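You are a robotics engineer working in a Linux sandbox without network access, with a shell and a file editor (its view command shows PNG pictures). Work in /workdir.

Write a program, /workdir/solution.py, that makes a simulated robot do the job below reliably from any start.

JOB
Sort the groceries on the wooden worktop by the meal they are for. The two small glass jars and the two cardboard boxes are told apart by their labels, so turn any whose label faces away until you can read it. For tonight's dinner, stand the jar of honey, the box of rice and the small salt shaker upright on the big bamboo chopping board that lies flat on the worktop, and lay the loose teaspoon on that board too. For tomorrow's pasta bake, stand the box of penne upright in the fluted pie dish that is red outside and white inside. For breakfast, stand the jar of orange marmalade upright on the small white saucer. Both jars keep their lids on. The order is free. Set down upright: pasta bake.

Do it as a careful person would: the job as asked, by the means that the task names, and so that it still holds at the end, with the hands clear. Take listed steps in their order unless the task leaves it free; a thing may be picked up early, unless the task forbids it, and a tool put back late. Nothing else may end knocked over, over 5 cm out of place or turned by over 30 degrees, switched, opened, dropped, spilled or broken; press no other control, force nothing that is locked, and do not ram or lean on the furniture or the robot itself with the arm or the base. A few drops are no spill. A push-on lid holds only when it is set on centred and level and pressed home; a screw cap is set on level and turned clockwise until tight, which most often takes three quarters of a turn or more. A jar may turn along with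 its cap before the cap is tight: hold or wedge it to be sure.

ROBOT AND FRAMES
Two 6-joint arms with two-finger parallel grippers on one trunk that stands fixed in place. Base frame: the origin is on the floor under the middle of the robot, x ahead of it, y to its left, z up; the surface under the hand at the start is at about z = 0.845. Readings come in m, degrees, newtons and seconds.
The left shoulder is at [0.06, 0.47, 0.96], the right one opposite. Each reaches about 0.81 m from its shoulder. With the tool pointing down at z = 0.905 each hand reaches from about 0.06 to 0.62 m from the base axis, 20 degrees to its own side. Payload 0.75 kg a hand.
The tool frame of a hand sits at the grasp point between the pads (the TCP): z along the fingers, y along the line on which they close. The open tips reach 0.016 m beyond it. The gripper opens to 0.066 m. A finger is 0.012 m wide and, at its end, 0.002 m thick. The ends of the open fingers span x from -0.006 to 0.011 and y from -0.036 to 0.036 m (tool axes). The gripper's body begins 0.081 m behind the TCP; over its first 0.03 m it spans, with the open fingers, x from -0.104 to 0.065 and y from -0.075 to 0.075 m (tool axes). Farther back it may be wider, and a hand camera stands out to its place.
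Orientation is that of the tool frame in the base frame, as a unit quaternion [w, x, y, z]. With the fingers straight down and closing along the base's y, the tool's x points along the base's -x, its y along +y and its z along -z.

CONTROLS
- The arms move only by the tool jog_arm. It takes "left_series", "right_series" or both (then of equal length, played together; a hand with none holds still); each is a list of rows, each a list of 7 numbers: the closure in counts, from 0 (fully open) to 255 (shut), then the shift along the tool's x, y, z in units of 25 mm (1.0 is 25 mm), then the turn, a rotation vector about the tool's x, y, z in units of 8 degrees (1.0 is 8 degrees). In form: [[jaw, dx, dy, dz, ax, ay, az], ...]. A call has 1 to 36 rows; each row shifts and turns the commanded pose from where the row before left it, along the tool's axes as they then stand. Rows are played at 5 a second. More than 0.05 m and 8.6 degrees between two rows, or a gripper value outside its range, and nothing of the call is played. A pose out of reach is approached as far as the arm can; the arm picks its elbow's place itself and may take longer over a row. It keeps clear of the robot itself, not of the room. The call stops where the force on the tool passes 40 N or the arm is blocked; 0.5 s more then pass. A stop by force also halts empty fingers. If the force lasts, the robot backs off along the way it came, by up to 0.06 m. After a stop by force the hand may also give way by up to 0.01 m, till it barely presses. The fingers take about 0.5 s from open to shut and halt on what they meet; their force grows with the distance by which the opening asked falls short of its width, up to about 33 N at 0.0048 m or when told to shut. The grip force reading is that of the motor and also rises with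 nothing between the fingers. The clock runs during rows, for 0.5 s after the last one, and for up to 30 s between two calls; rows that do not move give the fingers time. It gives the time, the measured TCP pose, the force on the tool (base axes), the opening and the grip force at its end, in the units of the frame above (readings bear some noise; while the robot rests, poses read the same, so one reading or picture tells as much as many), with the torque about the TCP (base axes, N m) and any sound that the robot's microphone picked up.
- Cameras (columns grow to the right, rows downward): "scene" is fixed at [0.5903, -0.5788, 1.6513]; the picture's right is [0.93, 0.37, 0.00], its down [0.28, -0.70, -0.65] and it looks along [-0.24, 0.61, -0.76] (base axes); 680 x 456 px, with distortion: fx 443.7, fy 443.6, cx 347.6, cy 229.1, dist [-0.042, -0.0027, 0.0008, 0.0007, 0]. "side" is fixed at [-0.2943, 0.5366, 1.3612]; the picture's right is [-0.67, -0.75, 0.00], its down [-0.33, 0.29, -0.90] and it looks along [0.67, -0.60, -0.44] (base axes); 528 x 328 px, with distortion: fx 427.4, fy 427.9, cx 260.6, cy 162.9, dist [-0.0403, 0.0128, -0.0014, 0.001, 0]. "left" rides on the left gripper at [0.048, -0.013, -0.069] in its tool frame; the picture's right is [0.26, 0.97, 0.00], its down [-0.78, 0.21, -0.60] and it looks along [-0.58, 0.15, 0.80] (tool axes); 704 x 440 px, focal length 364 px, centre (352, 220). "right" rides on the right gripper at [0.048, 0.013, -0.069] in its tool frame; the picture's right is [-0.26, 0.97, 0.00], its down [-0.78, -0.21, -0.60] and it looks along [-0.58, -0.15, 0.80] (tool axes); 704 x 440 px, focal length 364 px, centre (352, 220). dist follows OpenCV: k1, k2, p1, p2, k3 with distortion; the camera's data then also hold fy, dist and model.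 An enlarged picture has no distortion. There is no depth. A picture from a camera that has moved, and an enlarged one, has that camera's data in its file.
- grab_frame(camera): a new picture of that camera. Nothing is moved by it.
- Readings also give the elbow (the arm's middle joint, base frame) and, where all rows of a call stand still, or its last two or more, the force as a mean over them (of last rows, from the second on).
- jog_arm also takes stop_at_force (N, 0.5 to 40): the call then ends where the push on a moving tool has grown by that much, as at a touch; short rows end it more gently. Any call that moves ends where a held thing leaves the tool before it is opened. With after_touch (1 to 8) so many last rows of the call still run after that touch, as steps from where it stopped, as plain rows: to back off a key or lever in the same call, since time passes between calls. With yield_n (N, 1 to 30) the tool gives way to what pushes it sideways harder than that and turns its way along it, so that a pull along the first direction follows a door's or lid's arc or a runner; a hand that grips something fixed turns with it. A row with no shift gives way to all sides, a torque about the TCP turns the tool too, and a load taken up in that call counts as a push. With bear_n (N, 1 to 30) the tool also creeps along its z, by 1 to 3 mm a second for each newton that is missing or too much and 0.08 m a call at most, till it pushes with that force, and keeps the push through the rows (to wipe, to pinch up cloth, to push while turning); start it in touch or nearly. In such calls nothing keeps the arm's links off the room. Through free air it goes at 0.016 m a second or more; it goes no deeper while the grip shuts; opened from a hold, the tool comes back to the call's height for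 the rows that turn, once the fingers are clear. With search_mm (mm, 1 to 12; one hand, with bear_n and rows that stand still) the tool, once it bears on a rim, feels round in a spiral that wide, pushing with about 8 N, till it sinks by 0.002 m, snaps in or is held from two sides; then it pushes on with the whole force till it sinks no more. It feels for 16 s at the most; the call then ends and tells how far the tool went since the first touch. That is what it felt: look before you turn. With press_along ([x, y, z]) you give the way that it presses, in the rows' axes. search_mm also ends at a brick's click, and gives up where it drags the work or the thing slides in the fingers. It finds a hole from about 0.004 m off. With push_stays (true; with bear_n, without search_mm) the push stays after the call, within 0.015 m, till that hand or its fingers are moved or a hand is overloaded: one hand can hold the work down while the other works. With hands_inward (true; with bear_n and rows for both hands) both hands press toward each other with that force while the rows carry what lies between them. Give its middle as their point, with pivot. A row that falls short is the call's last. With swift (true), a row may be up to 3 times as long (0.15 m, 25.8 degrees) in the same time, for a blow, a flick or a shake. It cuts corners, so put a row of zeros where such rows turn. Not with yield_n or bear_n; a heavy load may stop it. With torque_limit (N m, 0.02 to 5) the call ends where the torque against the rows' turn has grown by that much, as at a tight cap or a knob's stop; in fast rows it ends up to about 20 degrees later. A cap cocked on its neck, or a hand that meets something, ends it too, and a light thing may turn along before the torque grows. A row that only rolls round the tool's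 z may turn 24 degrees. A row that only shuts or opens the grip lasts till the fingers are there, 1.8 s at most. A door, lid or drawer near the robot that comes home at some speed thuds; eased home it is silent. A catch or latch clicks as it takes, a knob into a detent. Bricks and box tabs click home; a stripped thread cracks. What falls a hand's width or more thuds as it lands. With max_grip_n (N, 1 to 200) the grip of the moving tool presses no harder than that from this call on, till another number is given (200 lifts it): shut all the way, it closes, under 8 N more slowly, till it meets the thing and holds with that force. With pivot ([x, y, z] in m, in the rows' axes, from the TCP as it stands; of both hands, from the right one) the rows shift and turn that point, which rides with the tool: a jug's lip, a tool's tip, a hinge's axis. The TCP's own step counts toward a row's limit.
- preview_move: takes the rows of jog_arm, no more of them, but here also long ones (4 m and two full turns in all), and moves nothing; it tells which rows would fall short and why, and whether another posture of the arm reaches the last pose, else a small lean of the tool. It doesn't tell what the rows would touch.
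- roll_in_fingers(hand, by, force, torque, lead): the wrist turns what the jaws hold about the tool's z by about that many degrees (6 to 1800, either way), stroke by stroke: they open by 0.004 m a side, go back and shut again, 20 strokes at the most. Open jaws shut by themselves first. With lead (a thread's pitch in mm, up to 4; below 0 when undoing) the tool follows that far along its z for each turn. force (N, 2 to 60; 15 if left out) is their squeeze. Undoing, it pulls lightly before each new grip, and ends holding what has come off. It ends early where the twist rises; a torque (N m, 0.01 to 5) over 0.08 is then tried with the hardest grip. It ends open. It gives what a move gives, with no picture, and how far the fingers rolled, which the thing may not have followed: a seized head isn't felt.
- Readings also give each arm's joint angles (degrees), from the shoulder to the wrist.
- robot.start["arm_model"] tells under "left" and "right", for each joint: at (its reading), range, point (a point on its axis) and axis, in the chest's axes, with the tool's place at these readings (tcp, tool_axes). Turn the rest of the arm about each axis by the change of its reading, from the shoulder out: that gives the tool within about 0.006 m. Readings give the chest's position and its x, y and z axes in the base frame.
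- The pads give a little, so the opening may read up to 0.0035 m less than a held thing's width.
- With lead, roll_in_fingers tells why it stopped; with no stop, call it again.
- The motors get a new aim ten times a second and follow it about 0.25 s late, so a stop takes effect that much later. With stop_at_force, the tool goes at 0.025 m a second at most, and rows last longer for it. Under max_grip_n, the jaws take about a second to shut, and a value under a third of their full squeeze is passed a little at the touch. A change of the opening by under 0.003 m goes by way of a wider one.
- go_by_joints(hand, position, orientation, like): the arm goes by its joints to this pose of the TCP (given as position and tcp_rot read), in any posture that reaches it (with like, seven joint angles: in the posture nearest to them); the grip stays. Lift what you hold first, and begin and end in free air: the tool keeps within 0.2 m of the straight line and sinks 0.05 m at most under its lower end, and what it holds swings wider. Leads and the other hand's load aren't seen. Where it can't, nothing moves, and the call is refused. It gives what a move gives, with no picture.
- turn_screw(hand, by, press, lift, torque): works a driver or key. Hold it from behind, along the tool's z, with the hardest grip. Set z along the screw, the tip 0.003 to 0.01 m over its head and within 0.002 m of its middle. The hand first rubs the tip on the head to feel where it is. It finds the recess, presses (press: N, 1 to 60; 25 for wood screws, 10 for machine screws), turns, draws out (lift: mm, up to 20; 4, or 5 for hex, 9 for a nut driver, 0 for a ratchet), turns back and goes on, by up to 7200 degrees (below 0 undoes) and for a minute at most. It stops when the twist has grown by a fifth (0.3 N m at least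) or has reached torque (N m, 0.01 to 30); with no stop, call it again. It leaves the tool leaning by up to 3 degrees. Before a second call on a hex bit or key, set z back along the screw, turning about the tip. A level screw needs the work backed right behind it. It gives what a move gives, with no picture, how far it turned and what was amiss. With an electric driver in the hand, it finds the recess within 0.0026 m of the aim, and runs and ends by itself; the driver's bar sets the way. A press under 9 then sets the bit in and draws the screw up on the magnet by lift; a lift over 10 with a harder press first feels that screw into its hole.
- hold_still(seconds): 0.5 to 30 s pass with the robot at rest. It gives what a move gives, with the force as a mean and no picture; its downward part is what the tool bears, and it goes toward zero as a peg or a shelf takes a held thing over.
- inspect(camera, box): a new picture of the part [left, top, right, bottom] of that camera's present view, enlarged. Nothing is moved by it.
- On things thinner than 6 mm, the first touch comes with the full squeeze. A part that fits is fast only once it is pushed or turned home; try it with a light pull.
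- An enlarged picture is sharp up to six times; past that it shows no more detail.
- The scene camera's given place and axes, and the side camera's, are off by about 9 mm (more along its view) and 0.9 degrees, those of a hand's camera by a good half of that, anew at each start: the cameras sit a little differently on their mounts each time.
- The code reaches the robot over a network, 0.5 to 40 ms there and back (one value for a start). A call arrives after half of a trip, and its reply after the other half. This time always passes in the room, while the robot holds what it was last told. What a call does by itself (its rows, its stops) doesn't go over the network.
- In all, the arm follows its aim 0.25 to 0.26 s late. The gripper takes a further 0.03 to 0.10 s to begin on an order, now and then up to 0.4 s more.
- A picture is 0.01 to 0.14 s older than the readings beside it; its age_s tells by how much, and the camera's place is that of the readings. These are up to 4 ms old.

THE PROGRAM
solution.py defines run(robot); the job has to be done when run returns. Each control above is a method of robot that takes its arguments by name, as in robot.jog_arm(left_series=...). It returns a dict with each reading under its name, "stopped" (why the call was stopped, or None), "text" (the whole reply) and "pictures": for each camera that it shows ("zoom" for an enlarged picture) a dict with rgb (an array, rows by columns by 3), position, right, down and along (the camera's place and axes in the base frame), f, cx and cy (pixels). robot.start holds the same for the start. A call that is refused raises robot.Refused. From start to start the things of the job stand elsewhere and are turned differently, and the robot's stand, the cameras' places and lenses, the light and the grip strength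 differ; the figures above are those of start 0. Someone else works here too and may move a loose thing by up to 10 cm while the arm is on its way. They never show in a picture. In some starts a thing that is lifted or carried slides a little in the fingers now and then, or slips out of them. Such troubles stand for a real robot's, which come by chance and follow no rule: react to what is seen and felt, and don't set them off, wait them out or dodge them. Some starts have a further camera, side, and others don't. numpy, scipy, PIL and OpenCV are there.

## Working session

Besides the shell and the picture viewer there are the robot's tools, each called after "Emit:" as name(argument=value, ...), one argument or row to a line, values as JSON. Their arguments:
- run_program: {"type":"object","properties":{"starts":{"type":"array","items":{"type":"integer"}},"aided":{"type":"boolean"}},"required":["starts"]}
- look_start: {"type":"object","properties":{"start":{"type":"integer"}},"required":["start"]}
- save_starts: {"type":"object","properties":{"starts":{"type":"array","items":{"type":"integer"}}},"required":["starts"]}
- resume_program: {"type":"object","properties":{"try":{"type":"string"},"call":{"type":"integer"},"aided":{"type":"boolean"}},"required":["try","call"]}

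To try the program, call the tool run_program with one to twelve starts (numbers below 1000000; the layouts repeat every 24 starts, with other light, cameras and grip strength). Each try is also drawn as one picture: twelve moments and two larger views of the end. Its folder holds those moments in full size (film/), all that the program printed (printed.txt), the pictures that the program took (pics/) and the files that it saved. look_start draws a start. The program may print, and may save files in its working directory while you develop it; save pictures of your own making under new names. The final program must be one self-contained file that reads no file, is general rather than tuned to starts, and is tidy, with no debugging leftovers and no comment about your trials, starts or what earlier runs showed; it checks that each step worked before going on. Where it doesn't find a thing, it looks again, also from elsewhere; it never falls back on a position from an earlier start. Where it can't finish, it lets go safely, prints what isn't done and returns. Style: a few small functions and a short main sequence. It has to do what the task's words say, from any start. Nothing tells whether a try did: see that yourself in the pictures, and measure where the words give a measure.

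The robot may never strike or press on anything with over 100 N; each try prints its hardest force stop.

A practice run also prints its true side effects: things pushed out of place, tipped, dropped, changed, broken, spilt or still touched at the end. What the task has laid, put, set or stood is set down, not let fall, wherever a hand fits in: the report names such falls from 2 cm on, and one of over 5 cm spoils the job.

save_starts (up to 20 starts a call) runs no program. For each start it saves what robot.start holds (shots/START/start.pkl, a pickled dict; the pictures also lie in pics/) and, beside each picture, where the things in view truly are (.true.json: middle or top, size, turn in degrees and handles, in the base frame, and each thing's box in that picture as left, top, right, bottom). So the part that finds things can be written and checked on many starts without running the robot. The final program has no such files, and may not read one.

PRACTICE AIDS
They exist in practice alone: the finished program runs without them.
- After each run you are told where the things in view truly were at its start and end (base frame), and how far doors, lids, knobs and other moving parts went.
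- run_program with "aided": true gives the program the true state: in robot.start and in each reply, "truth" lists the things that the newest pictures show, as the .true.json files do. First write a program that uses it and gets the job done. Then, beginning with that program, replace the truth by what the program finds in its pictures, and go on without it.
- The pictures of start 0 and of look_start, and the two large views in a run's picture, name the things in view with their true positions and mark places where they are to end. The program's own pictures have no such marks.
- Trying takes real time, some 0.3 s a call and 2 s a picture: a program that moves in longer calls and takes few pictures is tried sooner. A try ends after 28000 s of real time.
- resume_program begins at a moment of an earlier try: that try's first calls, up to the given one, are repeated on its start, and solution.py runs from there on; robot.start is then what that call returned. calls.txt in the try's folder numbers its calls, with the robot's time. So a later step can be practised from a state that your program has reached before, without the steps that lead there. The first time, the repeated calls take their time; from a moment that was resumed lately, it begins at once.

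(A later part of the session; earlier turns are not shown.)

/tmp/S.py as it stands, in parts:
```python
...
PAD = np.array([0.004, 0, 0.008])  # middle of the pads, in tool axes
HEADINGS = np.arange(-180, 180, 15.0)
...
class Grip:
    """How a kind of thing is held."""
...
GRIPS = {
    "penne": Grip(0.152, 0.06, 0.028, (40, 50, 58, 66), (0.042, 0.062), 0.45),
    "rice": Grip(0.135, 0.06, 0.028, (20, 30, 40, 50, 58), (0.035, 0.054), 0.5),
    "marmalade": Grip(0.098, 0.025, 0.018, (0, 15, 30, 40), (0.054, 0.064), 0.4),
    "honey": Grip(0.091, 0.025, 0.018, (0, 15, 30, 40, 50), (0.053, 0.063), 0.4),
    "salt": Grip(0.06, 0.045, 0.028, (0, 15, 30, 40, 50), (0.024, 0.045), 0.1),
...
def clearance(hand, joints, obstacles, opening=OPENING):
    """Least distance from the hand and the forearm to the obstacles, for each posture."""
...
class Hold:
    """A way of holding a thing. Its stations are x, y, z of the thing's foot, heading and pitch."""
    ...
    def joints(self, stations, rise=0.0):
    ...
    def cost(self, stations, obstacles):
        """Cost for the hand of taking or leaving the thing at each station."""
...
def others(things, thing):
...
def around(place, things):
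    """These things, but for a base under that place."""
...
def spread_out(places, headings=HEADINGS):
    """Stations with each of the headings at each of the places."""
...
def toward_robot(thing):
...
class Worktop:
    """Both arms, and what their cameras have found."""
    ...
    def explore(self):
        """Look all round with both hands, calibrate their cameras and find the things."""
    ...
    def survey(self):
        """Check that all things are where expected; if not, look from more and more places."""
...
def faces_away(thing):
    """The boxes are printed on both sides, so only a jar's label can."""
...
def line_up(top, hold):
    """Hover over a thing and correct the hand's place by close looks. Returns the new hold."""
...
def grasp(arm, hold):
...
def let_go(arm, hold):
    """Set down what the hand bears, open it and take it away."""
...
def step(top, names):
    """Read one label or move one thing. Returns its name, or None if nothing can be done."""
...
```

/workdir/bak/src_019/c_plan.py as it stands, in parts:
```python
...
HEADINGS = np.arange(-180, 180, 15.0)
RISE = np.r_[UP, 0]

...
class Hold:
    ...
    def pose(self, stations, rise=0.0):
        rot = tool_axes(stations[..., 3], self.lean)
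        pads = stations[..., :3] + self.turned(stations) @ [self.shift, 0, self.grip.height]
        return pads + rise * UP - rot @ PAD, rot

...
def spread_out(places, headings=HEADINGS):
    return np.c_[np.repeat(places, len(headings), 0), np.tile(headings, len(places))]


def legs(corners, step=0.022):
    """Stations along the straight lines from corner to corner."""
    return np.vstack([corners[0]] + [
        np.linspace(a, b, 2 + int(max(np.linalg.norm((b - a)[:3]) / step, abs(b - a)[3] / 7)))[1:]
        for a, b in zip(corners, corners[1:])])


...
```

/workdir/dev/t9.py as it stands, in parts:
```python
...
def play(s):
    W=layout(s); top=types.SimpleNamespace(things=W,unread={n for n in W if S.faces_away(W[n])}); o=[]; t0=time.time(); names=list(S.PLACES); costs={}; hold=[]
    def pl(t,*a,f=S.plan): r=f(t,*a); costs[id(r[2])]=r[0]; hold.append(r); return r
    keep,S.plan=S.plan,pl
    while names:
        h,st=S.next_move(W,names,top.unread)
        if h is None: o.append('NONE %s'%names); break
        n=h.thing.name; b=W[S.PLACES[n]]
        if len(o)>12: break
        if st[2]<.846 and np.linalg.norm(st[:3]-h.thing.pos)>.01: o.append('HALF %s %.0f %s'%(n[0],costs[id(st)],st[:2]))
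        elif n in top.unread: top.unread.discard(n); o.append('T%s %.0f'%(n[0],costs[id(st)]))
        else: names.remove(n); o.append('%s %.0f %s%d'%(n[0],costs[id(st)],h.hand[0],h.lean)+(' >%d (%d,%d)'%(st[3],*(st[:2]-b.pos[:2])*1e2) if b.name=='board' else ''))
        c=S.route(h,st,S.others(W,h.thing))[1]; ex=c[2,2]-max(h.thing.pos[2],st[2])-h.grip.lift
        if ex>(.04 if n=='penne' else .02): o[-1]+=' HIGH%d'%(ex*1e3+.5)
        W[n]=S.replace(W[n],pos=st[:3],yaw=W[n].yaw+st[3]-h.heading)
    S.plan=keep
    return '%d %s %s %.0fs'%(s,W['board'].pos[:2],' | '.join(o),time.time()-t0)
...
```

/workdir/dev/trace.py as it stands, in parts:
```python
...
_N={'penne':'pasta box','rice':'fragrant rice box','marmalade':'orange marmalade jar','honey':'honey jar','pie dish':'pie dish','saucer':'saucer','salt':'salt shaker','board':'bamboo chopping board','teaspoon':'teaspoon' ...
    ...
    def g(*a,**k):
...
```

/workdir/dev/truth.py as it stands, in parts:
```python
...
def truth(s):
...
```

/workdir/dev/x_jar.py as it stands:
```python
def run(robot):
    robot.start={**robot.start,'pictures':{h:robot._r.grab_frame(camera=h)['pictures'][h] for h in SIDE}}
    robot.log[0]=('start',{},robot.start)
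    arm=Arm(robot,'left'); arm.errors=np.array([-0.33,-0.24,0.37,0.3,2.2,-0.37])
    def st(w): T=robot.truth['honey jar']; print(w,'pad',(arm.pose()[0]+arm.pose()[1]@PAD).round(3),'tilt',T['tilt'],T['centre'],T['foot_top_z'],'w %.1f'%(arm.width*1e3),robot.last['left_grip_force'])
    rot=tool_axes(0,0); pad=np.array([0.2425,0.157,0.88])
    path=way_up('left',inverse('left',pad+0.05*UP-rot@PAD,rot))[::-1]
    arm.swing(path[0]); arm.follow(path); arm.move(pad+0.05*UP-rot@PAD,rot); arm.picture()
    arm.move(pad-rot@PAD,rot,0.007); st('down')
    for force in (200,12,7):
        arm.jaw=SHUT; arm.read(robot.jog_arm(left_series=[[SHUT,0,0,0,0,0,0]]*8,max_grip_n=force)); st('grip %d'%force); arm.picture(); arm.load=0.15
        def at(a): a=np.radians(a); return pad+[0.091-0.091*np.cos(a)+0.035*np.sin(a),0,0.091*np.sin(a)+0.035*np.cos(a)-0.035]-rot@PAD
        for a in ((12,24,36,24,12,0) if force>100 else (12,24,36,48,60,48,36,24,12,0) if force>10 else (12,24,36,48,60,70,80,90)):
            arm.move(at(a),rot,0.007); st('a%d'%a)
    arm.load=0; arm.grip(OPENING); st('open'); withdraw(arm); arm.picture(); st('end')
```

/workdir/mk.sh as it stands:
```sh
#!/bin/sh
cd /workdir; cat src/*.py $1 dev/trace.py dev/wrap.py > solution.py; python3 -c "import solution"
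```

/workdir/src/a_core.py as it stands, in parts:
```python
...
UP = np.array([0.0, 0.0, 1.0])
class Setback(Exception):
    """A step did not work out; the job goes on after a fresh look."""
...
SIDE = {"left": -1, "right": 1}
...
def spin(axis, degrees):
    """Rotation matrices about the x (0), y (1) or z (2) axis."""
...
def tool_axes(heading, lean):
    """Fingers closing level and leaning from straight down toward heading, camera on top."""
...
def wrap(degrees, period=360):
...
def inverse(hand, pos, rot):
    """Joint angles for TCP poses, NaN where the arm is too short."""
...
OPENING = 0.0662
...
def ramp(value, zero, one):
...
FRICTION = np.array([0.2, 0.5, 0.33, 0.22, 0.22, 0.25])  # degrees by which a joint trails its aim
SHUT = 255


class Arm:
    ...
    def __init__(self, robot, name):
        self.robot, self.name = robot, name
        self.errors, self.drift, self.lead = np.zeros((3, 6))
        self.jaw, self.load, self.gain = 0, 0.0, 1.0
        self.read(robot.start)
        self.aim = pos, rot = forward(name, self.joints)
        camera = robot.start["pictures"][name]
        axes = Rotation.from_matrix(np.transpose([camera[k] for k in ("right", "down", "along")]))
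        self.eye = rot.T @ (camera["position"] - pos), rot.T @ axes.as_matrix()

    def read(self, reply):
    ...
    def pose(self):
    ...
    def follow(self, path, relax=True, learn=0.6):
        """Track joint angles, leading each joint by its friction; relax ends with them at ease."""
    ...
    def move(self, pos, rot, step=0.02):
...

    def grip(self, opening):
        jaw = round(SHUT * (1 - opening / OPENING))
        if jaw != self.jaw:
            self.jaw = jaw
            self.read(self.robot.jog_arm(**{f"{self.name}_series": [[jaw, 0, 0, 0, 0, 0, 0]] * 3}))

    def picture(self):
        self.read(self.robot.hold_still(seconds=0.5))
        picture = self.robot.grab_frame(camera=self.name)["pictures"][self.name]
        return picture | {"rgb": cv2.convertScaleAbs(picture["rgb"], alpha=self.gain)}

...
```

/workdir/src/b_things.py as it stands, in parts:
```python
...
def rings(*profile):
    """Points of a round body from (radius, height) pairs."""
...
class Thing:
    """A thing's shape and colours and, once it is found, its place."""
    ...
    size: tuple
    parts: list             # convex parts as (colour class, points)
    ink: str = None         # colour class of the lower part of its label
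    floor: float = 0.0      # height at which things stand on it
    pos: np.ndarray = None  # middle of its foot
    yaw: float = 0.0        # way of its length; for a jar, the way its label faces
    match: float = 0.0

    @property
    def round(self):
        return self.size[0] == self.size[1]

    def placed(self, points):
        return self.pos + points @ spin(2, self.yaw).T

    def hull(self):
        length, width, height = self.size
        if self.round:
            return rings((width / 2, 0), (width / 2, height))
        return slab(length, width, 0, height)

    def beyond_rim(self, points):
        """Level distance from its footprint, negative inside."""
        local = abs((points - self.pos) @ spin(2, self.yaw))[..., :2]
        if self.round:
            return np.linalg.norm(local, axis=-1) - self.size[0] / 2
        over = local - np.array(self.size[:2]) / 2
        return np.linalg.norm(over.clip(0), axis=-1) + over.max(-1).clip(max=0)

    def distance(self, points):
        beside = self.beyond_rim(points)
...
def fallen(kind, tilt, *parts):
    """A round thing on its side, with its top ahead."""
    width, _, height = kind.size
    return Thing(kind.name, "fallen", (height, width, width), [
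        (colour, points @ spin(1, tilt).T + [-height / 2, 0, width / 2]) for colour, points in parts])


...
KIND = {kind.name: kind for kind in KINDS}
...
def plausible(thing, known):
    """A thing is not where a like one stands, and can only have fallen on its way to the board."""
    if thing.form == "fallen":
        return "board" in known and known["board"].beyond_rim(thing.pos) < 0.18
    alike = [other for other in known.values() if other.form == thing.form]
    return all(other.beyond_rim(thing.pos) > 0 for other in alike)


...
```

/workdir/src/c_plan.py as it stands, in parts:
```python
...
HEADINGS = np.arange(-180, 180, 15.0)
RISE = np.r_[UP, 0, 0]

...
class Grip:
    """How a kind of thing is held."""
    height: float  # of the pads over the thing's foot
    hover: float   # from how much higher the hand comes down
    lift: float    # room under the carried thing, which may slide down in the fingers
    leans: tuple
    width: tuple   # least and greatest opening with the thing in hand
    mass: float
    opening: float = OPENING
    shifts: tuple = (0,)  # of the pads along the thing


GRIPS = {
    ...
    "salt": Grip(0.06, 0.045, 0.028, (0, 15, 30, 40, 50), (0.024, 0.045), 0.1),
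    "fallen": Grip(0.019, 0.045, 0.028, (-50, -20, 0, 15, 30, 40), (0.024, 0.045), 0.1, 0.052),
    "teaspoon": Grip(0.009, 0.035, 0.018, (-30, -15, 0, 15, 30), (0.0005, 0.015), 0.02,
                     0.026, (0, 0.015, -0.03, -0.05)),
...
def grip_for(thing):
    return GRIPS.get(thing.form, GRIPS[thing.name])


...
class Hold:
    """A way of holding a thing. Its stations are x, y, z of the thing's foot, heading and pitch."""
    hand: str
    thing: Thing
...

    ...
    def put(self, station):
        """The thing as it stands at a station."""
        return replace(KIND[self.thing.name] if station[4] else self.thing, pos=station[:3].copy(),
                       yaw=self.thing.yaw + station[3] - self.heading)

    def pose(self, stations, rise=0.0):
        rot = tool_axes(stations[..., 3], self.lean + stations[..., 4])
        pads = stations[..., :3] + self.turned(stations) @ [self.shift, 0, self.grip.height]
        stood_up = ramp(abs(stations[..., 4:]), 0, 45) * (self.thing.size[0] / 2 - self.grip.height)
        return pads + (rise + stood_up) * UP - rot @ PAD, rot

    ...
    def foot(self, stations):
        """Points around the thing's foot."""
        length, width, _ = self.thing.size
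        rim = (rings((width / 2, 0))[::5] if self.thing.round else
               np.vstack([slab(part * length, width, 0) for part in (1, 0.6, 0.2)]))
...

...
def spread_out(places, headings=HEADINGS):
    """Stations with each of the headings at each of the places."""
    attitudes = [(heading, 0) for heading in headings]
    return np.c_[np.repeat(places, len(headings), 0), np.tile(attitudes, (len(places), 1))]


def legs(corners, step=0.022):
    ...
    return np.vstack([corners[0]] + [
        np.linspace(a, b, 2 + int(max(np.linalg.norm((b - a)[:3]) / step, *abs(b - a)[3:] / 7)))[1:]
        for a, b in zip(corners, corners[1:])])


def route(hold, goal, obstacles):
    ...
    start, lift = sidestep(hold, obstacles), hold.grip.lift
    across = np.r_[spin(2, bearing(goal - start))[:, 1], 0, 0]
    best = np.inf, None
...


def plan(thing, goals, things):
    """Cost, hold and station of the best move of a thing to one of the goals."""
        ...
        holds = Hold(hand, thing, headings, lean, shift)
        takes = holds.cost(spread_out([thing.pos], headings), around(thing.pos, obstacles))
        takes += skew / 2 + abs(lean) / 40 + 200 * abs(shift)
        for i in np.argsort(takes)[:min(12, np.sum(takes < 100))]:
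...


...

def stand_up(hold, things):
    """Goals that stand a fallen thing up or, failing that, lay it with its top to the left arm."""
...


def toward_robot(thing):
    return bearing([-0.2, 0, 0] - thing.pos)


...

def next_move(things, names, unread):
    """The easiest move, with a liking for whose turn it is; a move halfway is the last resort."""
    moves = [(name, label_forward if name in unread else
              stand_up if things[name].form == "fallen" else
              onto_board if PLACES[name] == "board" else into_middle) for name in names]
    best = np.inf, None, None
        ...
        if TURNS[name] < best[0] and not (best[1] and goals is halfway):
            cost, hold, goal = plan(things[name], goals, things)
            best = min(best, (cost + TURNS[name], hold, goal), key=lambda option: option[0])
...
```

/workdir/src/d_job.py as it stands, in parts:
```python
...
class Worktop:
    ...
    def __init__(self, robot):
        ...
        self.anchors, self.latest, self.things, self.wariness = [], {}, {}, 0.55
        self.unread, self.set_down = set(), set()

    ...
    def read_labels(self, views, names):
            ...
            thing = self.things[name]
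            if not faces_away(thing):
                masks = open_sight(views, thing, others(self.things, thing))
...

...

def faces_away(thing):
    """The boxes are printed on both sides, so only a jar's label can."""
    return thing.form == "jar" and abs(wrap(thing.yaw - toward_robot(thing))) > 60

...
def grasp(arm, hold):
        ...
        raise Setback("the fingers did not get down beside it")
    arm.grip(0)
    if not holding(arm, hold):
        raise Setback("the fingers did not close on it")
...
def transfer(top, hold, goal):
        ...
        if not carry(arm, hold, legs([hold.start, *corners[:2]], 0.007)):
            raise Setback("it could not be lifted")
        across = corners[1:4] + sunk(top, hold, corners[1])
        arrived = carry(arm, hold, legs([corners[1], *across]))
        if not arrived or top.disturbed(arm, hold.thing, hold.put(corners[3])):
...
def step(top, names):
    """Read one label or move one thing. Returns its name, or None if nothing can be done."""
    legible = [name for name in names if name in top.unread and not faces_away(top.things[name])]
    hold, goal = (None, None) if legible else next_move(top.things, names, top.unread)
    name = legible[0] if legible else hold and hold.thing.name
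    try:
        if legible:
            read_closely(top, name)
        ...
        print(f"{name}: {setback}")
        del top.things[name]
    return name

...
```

Emit:
resume_program(
  try="026_start84",
  call=148,
  aided=true,
)

```text
start 84: the program ran to its end; ended at 286 s after 46 calls; force stops 0; side effects: none; picture: runs/027_start84/film.png
truly, at the start (base frame, m): honey jar middle [0.36, 0.15, 0.893], turned -90.0 degrees; bamboo chopping board middle [0.59, 0.17, 0.854], turned -90.0 degrees; fragrant rice box middle [0.333, 0.332, 0.93], turned -12.0 degrees; salt shaker middle [0.479, 0.01, 0.889], turned -109.0 degrees; teaspoon middle [0.253, 0.198, 0.852], turned 53.0 degrees; pasta box middle [0.418, -0.129, 0.94], turned 83.0 degrees; pie dish middle [0.636, -0.166, 0.867], turned 91.0 degrees; orange marmalade jar middle [0.264, -0.202, 0.896], turned 171.0 degrees; saucer middle [0.295, -0.061, 0.855], turned 0.0 degrees; lid middle [0.264, -0.202, 0.944], turned 171.0 degrees; lid middle [0.36, 0.15, 0.937], turned -90.0 degrees; egg middle [0.3, 0.56, 0.866], turned -90.0 degrees
truly, at the end (base frame, m): honey jar middle [0.374, 0.153, 0.893], turned -102.0 degrees; bamboo chopping board middle [0.59, 0.17, 0.854], turned -90.0 degrees; fragrant rice box middle [0.657, 0.169, 0.948], turned -15.0 degrees; salt shaker middle [0.479, 0.01, 0.889], turned -109.0 degrees; teaspoon middle [0.245, 0.203, 0.852], turned 48.0 degrees; pasta box middle [0.641, -0.167, 0.947], turned 44.0 degrees; pie dish middle [0.636, -0.166, 0.867], turned 91.0 degrees; orange marmalade jar middle [0.264, -0.202, 0.896], turned 171.0 degrees; saucer middle [0.295, -0.061, 0.855], turned 0.0 degrees; spray bottle trigger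 middle [0.515, -0.508, 1.07], turned to -0.0 degrees (shut 0.0, open 20.0)
truly, parts that move: spray bottle trigger turns from 0 (shut) to 20 (open) degrees: -0 at the start, -0 to -0 on the way, -0 at the end; kitchen scale tare button slides from 0 (shut) to 2 (open) mm: -0 at the start, -0 to -0 on the way, -0 at the end; top drawer slides from 0 (shut) to 475 (open) mm: 0 at the start, 0 to 0 on the way, 0 at the end; left double base unit door turns from 0 (shut) to 108 (open) degrees: 0 at the start, 0 to 0 on the way, 0 at the end
8.0 13.8
a12 pad [0.25  0.156 0.895] tilt 79 [0.302, 0.153, 0.887] [0.838, 0.937] w 57.7 12.1
a24 pad [0.265 0.156 0.913] tilt 66 [0.313, 0.154, 0.894] [0.837, 0.952] w 57.7 12.6
a36 pad [0.281 0.157 0.928] tilt 53 [0.325, 0.154, 0.899] [0.837, 0.961] w 58.1 12.6
a48 pad [0.299 0.158 0.938] tilt 41 [0.335, 0.154, 0.901] [0.838, 0.964] w 58.1 12.6
a60 pad [0.318 0.156 0.942] tilt 29 [0.346, 0.154, 0.9] [0.838, 0.962] w 58.1 12.3
a48 pad [0.3   0.157 0.938] tilt 39 [0.336, 0.154, 0.901] [0.838, 0.964] w 58.1 12.5
a36 pad [0.279 0.157 0.928] tilt 53 [0.323, 0.154, 0.899] [0.837, 0.961] w 58.1 12.0
a24 pad [0.263 0.156 0.913] tilt 66 [0.311, 0.153, 0.895] [0.837, 0.952] w 57.9 12.5
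a12 pad [0.251 0.157 0.897] tilt 78 [0.302, 0.154, 0.888] [0.838, 0.939] w 57.9 12.3
a0 pad [0.243 0.157 0.879] tilt 90 [0.294, 0.154, 0.88] [0.838, 0.922] w 57.9 11.9
grip 7 pad [0.243 0.157 0.879] tilt 90 [0.294, 0.154, 0.88] [0.838, 0.922] w 58.3 7.2
a12 pad [0.252 0.158 0.895] tilt 79 [0.303, 0.154, 0.887] [0.838, 0.936] w 57.9 7.6
a24 pad [0.265 0.157 0.913] tilt 67 [0.314, 0.154, 0.894] [0.837, 0.951] w 57.9 6.9
a36 pad [0.281 0.158 0.926] tilt 55 [0.324, 0.154, 0.899] [0.837, 0.96] w 58.3 7.3
a48 pad [0.3   0.158 0.937] tilt 42 [0.336, 0.155, 0.901] [0.838, 0.964] w 58.3 6.6
a60 pad [0.319 0.157 0.943] tilt 30 [0.347, 0.154, 0.9] [0.838, 0.962] w 58.3 7.5
a70 pad [0.335 0.157 0.945] tilt 20 [0.356, 0.154, 0.899] [0.84, 0.958] w 58.3 7.1
a80 pad [0.354 0.156 0.944] tilt 10 [0.366, 0.153, 0.896] [0.842, 0.951] w 58.3 7.5
a90 pad [0.37  0.156 0.941] tilt 0 [0.374, 0.153, 0.893] [0.845, 0.941] w 58.1 7.5
open pad [0.37  0.156 0.941] tilt 0 [0.374, 0.153, 0.893] [0.845, 0.941] w 66.1 0.0
Traceback (most recent call last):
  File "solution.py", line 1395, in run
    try: _run(L)
         ~~~~^^^
  File "solution.py", line 1337, in run
    arm.load=0; arm.grip(OPENING); st('open'); withdraw(arm); arm.picture(); st('end')
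                                                                             ~~^^^^^^^
  File "solution.py", line 1327, in st
    def st(w): T=robot.truth['honey jar']; print(w,'pad',(arm.pose()[0]+arm.pose()[1]@PAD).round(3),'tilt',T['tilt'],T['centre'],T['foot_top_z'],'w %.1f'%(arm.width*1e3),robot.last['left_grip_force'])
                                                                                                                                                                          ~~~~~~~~~~^^^^^^^^^^^^^^^^^^^
KeyError: 'left_grip_force'

real s 71 cpu 1
```

```bash
cd /workdir && head -10 runs/027_start84/printed.txt; cat > /tmp/e.py <<'E'
s=open('dev/x_jar.py').read()
i=s.index("    for force in")
s=s[:i]+'''    for force in (200,12):
        arm.jaw=SHUT; arm.read(robot.jog_arm(left_series=[[SHUT,0,0,0,0,0,0]]*8,max_grip_n=force)); st('grip %d'%force); arm.load=0.3
        for h in ((0.03,0.05,0.07,0.09,0.091,0.09) if force>100 else (0.091,0.09,0.07,0.062,0.056)):
            arm.move(pad+h*UP+[h/2,0,0]-rot@PAD,rot,0.007); st('h%.3f'%h)
    arm.load=0; arm.grip(OPENING); st('open')
'''
open('dev/x_jar.py','w').write(s)
E
python3 /tmp/e.py; ./mk.sh dev/x_jar.py
```

```text
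down pad [0.242 0.158 0.88 ] tilt 90 [0.294, 0.154, 0.88] [0.84, 0.92] w 66.0 0.0
grip 200 pad [0.242 0.158 0.88 ] tilt 90 [0.295, 0.153, 0.88] [0.84, 0.92] w 57.8 31.1
a12 pad [0.251 0.158 0.893] tilt 81 [0.303, 0.154, 0.886] [0.839, 0.933] w 57.7 32.0
a24 pad [0.264 0.157 0.912] tilt 68 [0.313, 0.154, 0.894] [0.838, 0.949] w 57.7 31.7
a36 pad [0.281 0.158 0.928] tilt 54 [0.325, 0.156, 0.9] [0.838, 0.962] w 57.6 31.5
a24 pad [0.268 0.158 0.919] tilt 61 [0.315, 0.156, 0.897] [0.838, 0.955] w 57.6 31.6
a12 pad [0.252 0.157 0.901] tilt 76 [0.303, 0.155, 0.89] [0.838, 0.941] w 57.4 30.9
a0 pad [0.242 0.157 0.881] tilt 89 [0.294, 0.155, 0.881] [0.839, 0.923] w 57.4 31.0
grip 12 pad [0.242 0.157 0.881] tilt 89 [0.294, 0.155, 0.881] [0.839, 0.923] w 58.0 13.8
a12 pad [0.25  0.156 0.895] tilt 79 [0.302, 0.153, 0.887] [0.838, 0.937] w 57.7 12.1
```

Emit:
resume_program(
  try="026_start84",
  call=148,
  aided=true,
)

```text
start 84: the program ran to its end; ended at 251 s after 22 calls; force stops 0; side effects: none; picture: runs/028_start84/film.png
truly, at the start (base frame, m): honey jar middle [0.36, 0.15, 0.893], turned -90.0 degrees; bamboo chopping board middle [0.59, 0.17, 0.854], turned -90.0 degrees; fragrant rice box middle [0.333, 0.332, 0.93], turned -12.0 degrees; salt shaker middle [0.479, 0.01, 0.889], turned -109.0 degrees; teaspoon middle [0.253, 0.198, 0.852], turned 53.0 degrees; pasta box middle [0.418, -0.129, 0.94], turned 83.0 degrees; pie dish middle [0.636, -0.166, 0.867], turned 91.0 degrees; orange marmalade jar middle [0.264, -0.202, 0.896], turned 171.0 degrees; saucer middle [0.295, -0.061, 0.855], turned 0.0 degrees; lid middle [0.264, -0.202, 0.944], turned 171.0 degrees; lid middle [0.36, 0.15, 0.937], turned -90.0 degrees; egg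 middle [0.3, 0.56, 0.866], turned -90.0 degrees
truly, at the end (base frame, m): honey jar middle [0.26, 0.154, 0.893], turned -101.0 degrees; bamboo chopping board middle [0.59, 0.17, 0.854], turned -90.0 degrees; fragrant rice box middle [0.657, 0.169, 0.948], turned -15.0 degrees; salt shaker middle [0.479, 0.01, 0.889], turned -109.0 degrees; teaspoon middle [0.245, 0.203, 0.852], turned 48.0 degrees; pasta box middle [0.641, -0.167, 0.947], turned 44.0 degrees; pie dish middle [0.636, -0.166, 0.867], turned 91.0 degrees; orange marmalade jar middle [0.264, -0.202, 0.896], turned 171.0 degrees; saucer middle [0.295, -0.061, 0.855], turned 0.0 degrees; lid middle [0.26, 0.154, 0.937], turned -101.0 degrees; lid middle [0.264, -0.202, 0.944], turned 171.0 degrees; spray bottle trigger middle [0.515, -0.508, 1.07], turned to -0.0 degrees (shut 0.0, open 20.0); egg middle [0.3, 0.56, 0.866], turned -90.0 degrees
truly, parts that move: spray bottle trigger turns from 0 (shut) to 20 (open) degrees: -0 at the start, -0 to -0 on the way, -0 at the end; left double base unit door turns from 0 (shut) to 108 (open) degrees: 0 at the start, 0 to 0 on the way, 0 at the end
down pad [0.243 0.158 0.88 ] tilt 90 [0.294, 0.154, 0.88] [0.84, 0.92] w 66.0 0.0
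grip 200 pad [0.243 0.158 0.88 ] tilt 90 [0.295, 0.153, 0.88] [0.84, 0.92] w 57.5 32.4
h0.030 pad [0.256 0.157 0.906] tilt 72 [0.306, 0.154, 0.891] [0.838, 0.945] w 57.5 32.1
h0.050 pad [0.266 0.158 0.928] tilt 59 [0.312, 0.156, 0.904] [0.844, 0.964] w 57.8 31.5
h0.070 pad [0.277 0.157 0.949] tilt 57 [0.323, 0.155, 0.923] [0.863, 0.984] w 57.8 31.2
h0.090 pad [0.288 0.157 0.97 ] tilt 56 [0.333, 0.156, 0.944] [0.883, 1.005] w 57.6 31.1
h0.091 pad [0.287 0.157 0.97 ] tilt 56 [0.332, 0.155, 0.944] [0.883, 1.005] w 57.6 31.3
h0.090 pad [0.288 0.158 0.969] tilt 56 [0.332, 0.156, 0.943] [0.882, 1.004] w 57.6 30.7
grip 12 pad [0.288 0.158 0.97 ] tilt 13 [0.283, 0.155, 0.92] [0.864, 0.976] w 58.0 12.4
h0.091 pad [0.29  0.156 0.972] tilt 12 [0.285, 0.153, 0.923] [0.867, 0.979] w 58.0 12.2
h0.090 pad [0.288 0.157 0.97 ] tilt 13 [0.283, 0.154, 0.92] [0.864, 0.976] w 58.0 12.5
h0.070 pad [0.276 0.158 0.949] tilt 13 [0.271, 0.155, 0.899] [0.843, 0.955] w 58.0 11.8
h0.062 pad [0.275 0.157 0.946] tilt 12 [0.27, 0.154, 0.897] [0.842, 0.953] w 58.0 12.1
h0.056 pad [0.27  0.154 0.943] tilt 9 [0.268, 0.152, 0.896] [0.843, 0.949] w 58.4 12.7
open pad [0.27  0.154 0.942] tilt 0 [0.26, 0.154, 0.893] [0.845, 0.941] w 65.9 0.0
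real s 32 cpu 0
```

```bash
cd /workdir && cat > /tmp/e.py <<'E'
import sys; sys.path.insert(0,'dev'); from ed import *
sub(A,'''SHUT = 255
''','''SHUT, FIRM = 255, 200
''','''        self.jaw, self.load, self.gain = 0, 0.0, 1.0''','''        self.jaw, self.squeeze, self.load, self.gain = 0, FIRM, 0.0, 1.0''')
cut(A,'    def grip(self','\n    def picture','''    def grip(self, opening, squeeze=FIRM):
        jaw = round(SHUT * (1 - opening / OPENING))
        if (jaw, squeeze) != (self.jaw, self.squeeze):
            self.jaw, self.squeeze = jaw, squeeze
            rows = [[jaw, 0, 0, 0, 0, 0, 0]] * (3 if squeeze == FIRM else 12)
            self.read(self.robot.jog_arm(**{f"{self.name}_series": rows}, max_grip_n=squeeze))
''')
sub(B,'''    """A thing is not where a like one stands, and can only have fallen on its way to the board."""
    if thing.form == "fallen":
        return "board" in known and known["board"].beyond_rim(thing.pos) < 0.18
''','''    """A thing is not where a like one stands, and can only have fallen on its way to a base."""
    if thing.form == "fallen":
        return any(base.floor and base.beyond_rim(thing.pos) < 0.18 for base in known.values())
''','''    return Thing(kind.name, "fallen", (height, width, width), [
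        (colour, points @ spin(1, tilt).T + [-height / 2, 0, width / 2]) for colour, points in parts])
''','''    foot = [-height / 2, 0, width / 2]
    parts = [(colour, foot + points @ spin(1, tilt).T) for colour, points in parts]
    return Thing(kind.name, "fallen", (height, width, width), parts)
''')
sub(C,'RISE = np.r_[UP, 0, 0]','RISE = np.r_[UP, 0]',
'''    shifts: tuple = (0,)  # of the pads along the thing
''','''    shifts: tuple = (0,)  # of the pads along the thing
    squeeze: float = FIRM
''','''    "fallen": Grip(0.019, 0.045, 0.028, (-50, -20, 0, 15, 30, 40), (0.024, 0.045), 0.1, 0.052),
''','','''    return GRIPS.get(thing.form, GRIPS[thing.name])
''','''    """A fallen thing is taken by its top, so lightly that it swings upright as it is lifted."""
    grip = GRIPS[thing.name]
    if thing.form != "fallen":
        return grip
    length, width, _ = thing.size
    return Grip(max(grip.height, length - 0.016), 0.05, 0.028, (-30, -15, 0, 15, 30, 40), grip.width,
                grip.mass, min(width + 0.008, OPENING), (length / 7,), 22 * grip.mass)
''','''    """A way of holding a thing. Its stations are x, y, z of the thing's foot, heading and pitch."""''',
'''    """A way of holding a thing. Its stations are x, y, z of the thing's foot and the heading."""''',
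'''    @property
    def start(self):
        return np.r_[self.thing.pos, self.heading, 0]
''','''    @property
    def manner(self):
        return self.thing.name, self.hand, self.lean, self.shift

    @property
    def origin(self):
        """Where the foot is when the thing is taken or, if it has fallen, where it would hang."""
        (length, width, _), height = self.thing.size, self.grip.height
        hanging = np.array([height - length / 2 - self.shift, 0, width / 2 - height])
        return self.thing.placed(hanging * (self.thing.form == "fallen"))

    @property
    def start(self):
        return np.r_[self.origin, self.heading]
''','''replace(KIND[self.thing.name] if station[4] else self.thing, pos''','''replace(KIND[self.thing.name], pos''',
'self.lean + stations[..., 4])','self.lean)',
'''        stood_up = ramp(abs(stations[..., 4:]), 0, 45) * (self.thing.size[0] / 2 - self.grip.height)
        return pads + (rise + stood_up) * UP''','''        return pads + rise * UP''',
'''        length, width, _ = self.thing.size
        rim = (rings((width / 2, 0))[::5] if self.thing.round else''','''        length, width, _ = KIND[self.thing.name].size
        rim = (rings((width / 2, 0))[::5] if length == width else''',
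'''    attitudes = [(heading, 0) for heading in headings]
    return np.c_[np.repeat(places, len(headings), 0), np.tile(attitudes, (len(places), 1))]''',
'''    return np.c_[np.repeat(places, len(headings), 0), np.tile(headings, len(places))]''',
'*abs(b - a)[3:] / 7','abs(b - a)[3] / 7','[:, 1], 0, 0]','[:, 1], 0]',
'def plan(thing, goals, things):','def plan(thing, goals, things, failures):',
'spread_out([thing.pos], headings)','spread_out([holds.origin], headings)',
'200 * abs(shift)','200 * abs(shift) + 3 * failures[holds.manner]',
'def next_move(things, names, unread):','def next_move(things, names, unread, failures):',
'''              stand_up if things[name].form == "fallen" else
''','','plan(things[name], goals, things)','plan(things[name], goals, things, failures)')
cut(C,'def stand_up','def toward_robot','')
sub(D,'self.unread, self.set_down = set(), set()','self.unread, self.set_down, self.failures = set(), set(), Counter()',
'''    """The boxes are printed on both sides, so only a jar's label can."""
    return thing.form == "jar" and abs(wrap(thing.yaw - toward_robot(thing))) > 60''',
'''    """The boxes are printed on both sides; a jar has to stand with its label toward the robot."""
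    askew = abs(wrap(thing.yaw - toward_robot(thing)))
    return thing.form == "box" or (thing.form == "jar" and askew <= 60)''','def faces_away','def legible',
'if not faces_away(thing):','if legible(thing):',
'''    legible = [name for name in names if name in top.unread and not faces_away(top.things[name])]
    hold, goal = (None, None) if legible else next_move(top.things, names, top.unread)
    name = legible[0] if legible else hold and hold.thing.name
    try:
        if legible:''','''    to_read = [name for name in names if name in top.unread and legible(top.things[name])]
    hold, goal = (None, None) if to_read else next_move(top.things, names, top.unread, top.failures)
    name = to_read[0] if to_read else hold and hold.thing.name
    try:
        if to_read:''','''        del top.things[name]
''','''        top.failures[hold and hold.manner] += 1
        del top.things[name]
''','    arm.grip(0)\n','    arm.grip(0, hold.grip.squeeze)\n',
'''            raise Setback("it could not be lifted")
''','''            raise Setback("it could not be lifted")
        arm.grip(0)
''')
E
python3 /tmp/e.py; sed -i 's/if S.faces_away(W\[n\])/if W[n].form=="jar" and not S.legible(W[n])/; s/S.next_move(W,names,top.unread)/S.next_move(W,names,top.unread,S.Counter())/' dev/t9.py
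cat > dev/x_fall.py <<'E'


def run(robot):
    """practice: lay the round things on their sides by hand, then stand them up again"""
    top = Worktop(robot)
    top.explore(); top.unread.clear(); rng=np.random.default_rng(int(abs(top.things['salt'].pos[1])*1e5))
    def state(w,n): T=robot.truth[_N[n]]; print(w,n[:4],top.things.get(n) and (top.things[n].form,round(top.things[n].yaw)),'tilt',T['tilt'],T['centre'])
    def lay(n):
        t=top.things[n]; g=GRIPS[n]; r=t.size[0]/2; best=(1e9,)
        for hand in SIDE:
          for lean in (0,15,30):
            for hd in HEADINGS:
              for sg in (1,-1):
                h=Hold(hand,t,hd,lean,0); d=sg*spin(2,hd)[:,0]; p,R=h.pose(h.start); a=np.radians(np.arange(0,88,4))[:,None]
                P=p+d*(r-r*np.cos(a)+g.height*np.sin(a))+UP*(g.height*np.cos(a)+r*np.sin(a)-g.height-0.001)
                Rs=tool_axes(hd,lean-sg*np.minimum(np.degrees(a[:,0]),36)*(n=='salt')); q=inverse(hand,P+R@PAD-Rs@PAD,Rs)
                body=t.pos+d*np.linspace(r,r+t.size[2],8)[:,None]
                gap=min(clearance(hand,q,others(top.things,t)).min(),min(o.beyond_rim(body).min()-r for o in others(top.things,t)))
                c=h.cost(h.start[None],around(t.pos,others(top.things,t)))[0]+rng.uniform(0,8)
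                if gap>0.006 and body[:,0].min()>top.things['board'].pos[0]-0.35 and abs(body[:,1]).max()<0.33 and abs(np.diff(q,axis=0)).max()<15 and c<best[0]: best=(c,h,q)
        if len(best)<2: return print('cannot lay',n)
        _,h,q=best; arm=top.arms[h.hand]
        try:
            h2=line_up(top,h); grasp(arm,h2); arm.grip(0,20*g.mass); arm.load=0
            arm.follow(q-h.joints(h.start)+h2.joints(h2.start))
        except Setback as e: print(e)
        let_go(arm,h); top.survey(); state('laid',n)
    for n in ('honey','salt','marmalade'):
        if n in top.things: lay(n)
        for k in range(3):
            if n not in top.things or top.things[n].form!='fallen': break
            top.unread.clear(); step(top,[n]); top.survey(); state('step',n)
E
./mk.sh dev/x_fall.py; cat src/*.py | awk 'length>100'
```

```text
    return Grip(max(grip.height, length - 0.016), 0.05, 0.028, (-30, -15, 0, 15, 30, 40), grip.width,
```

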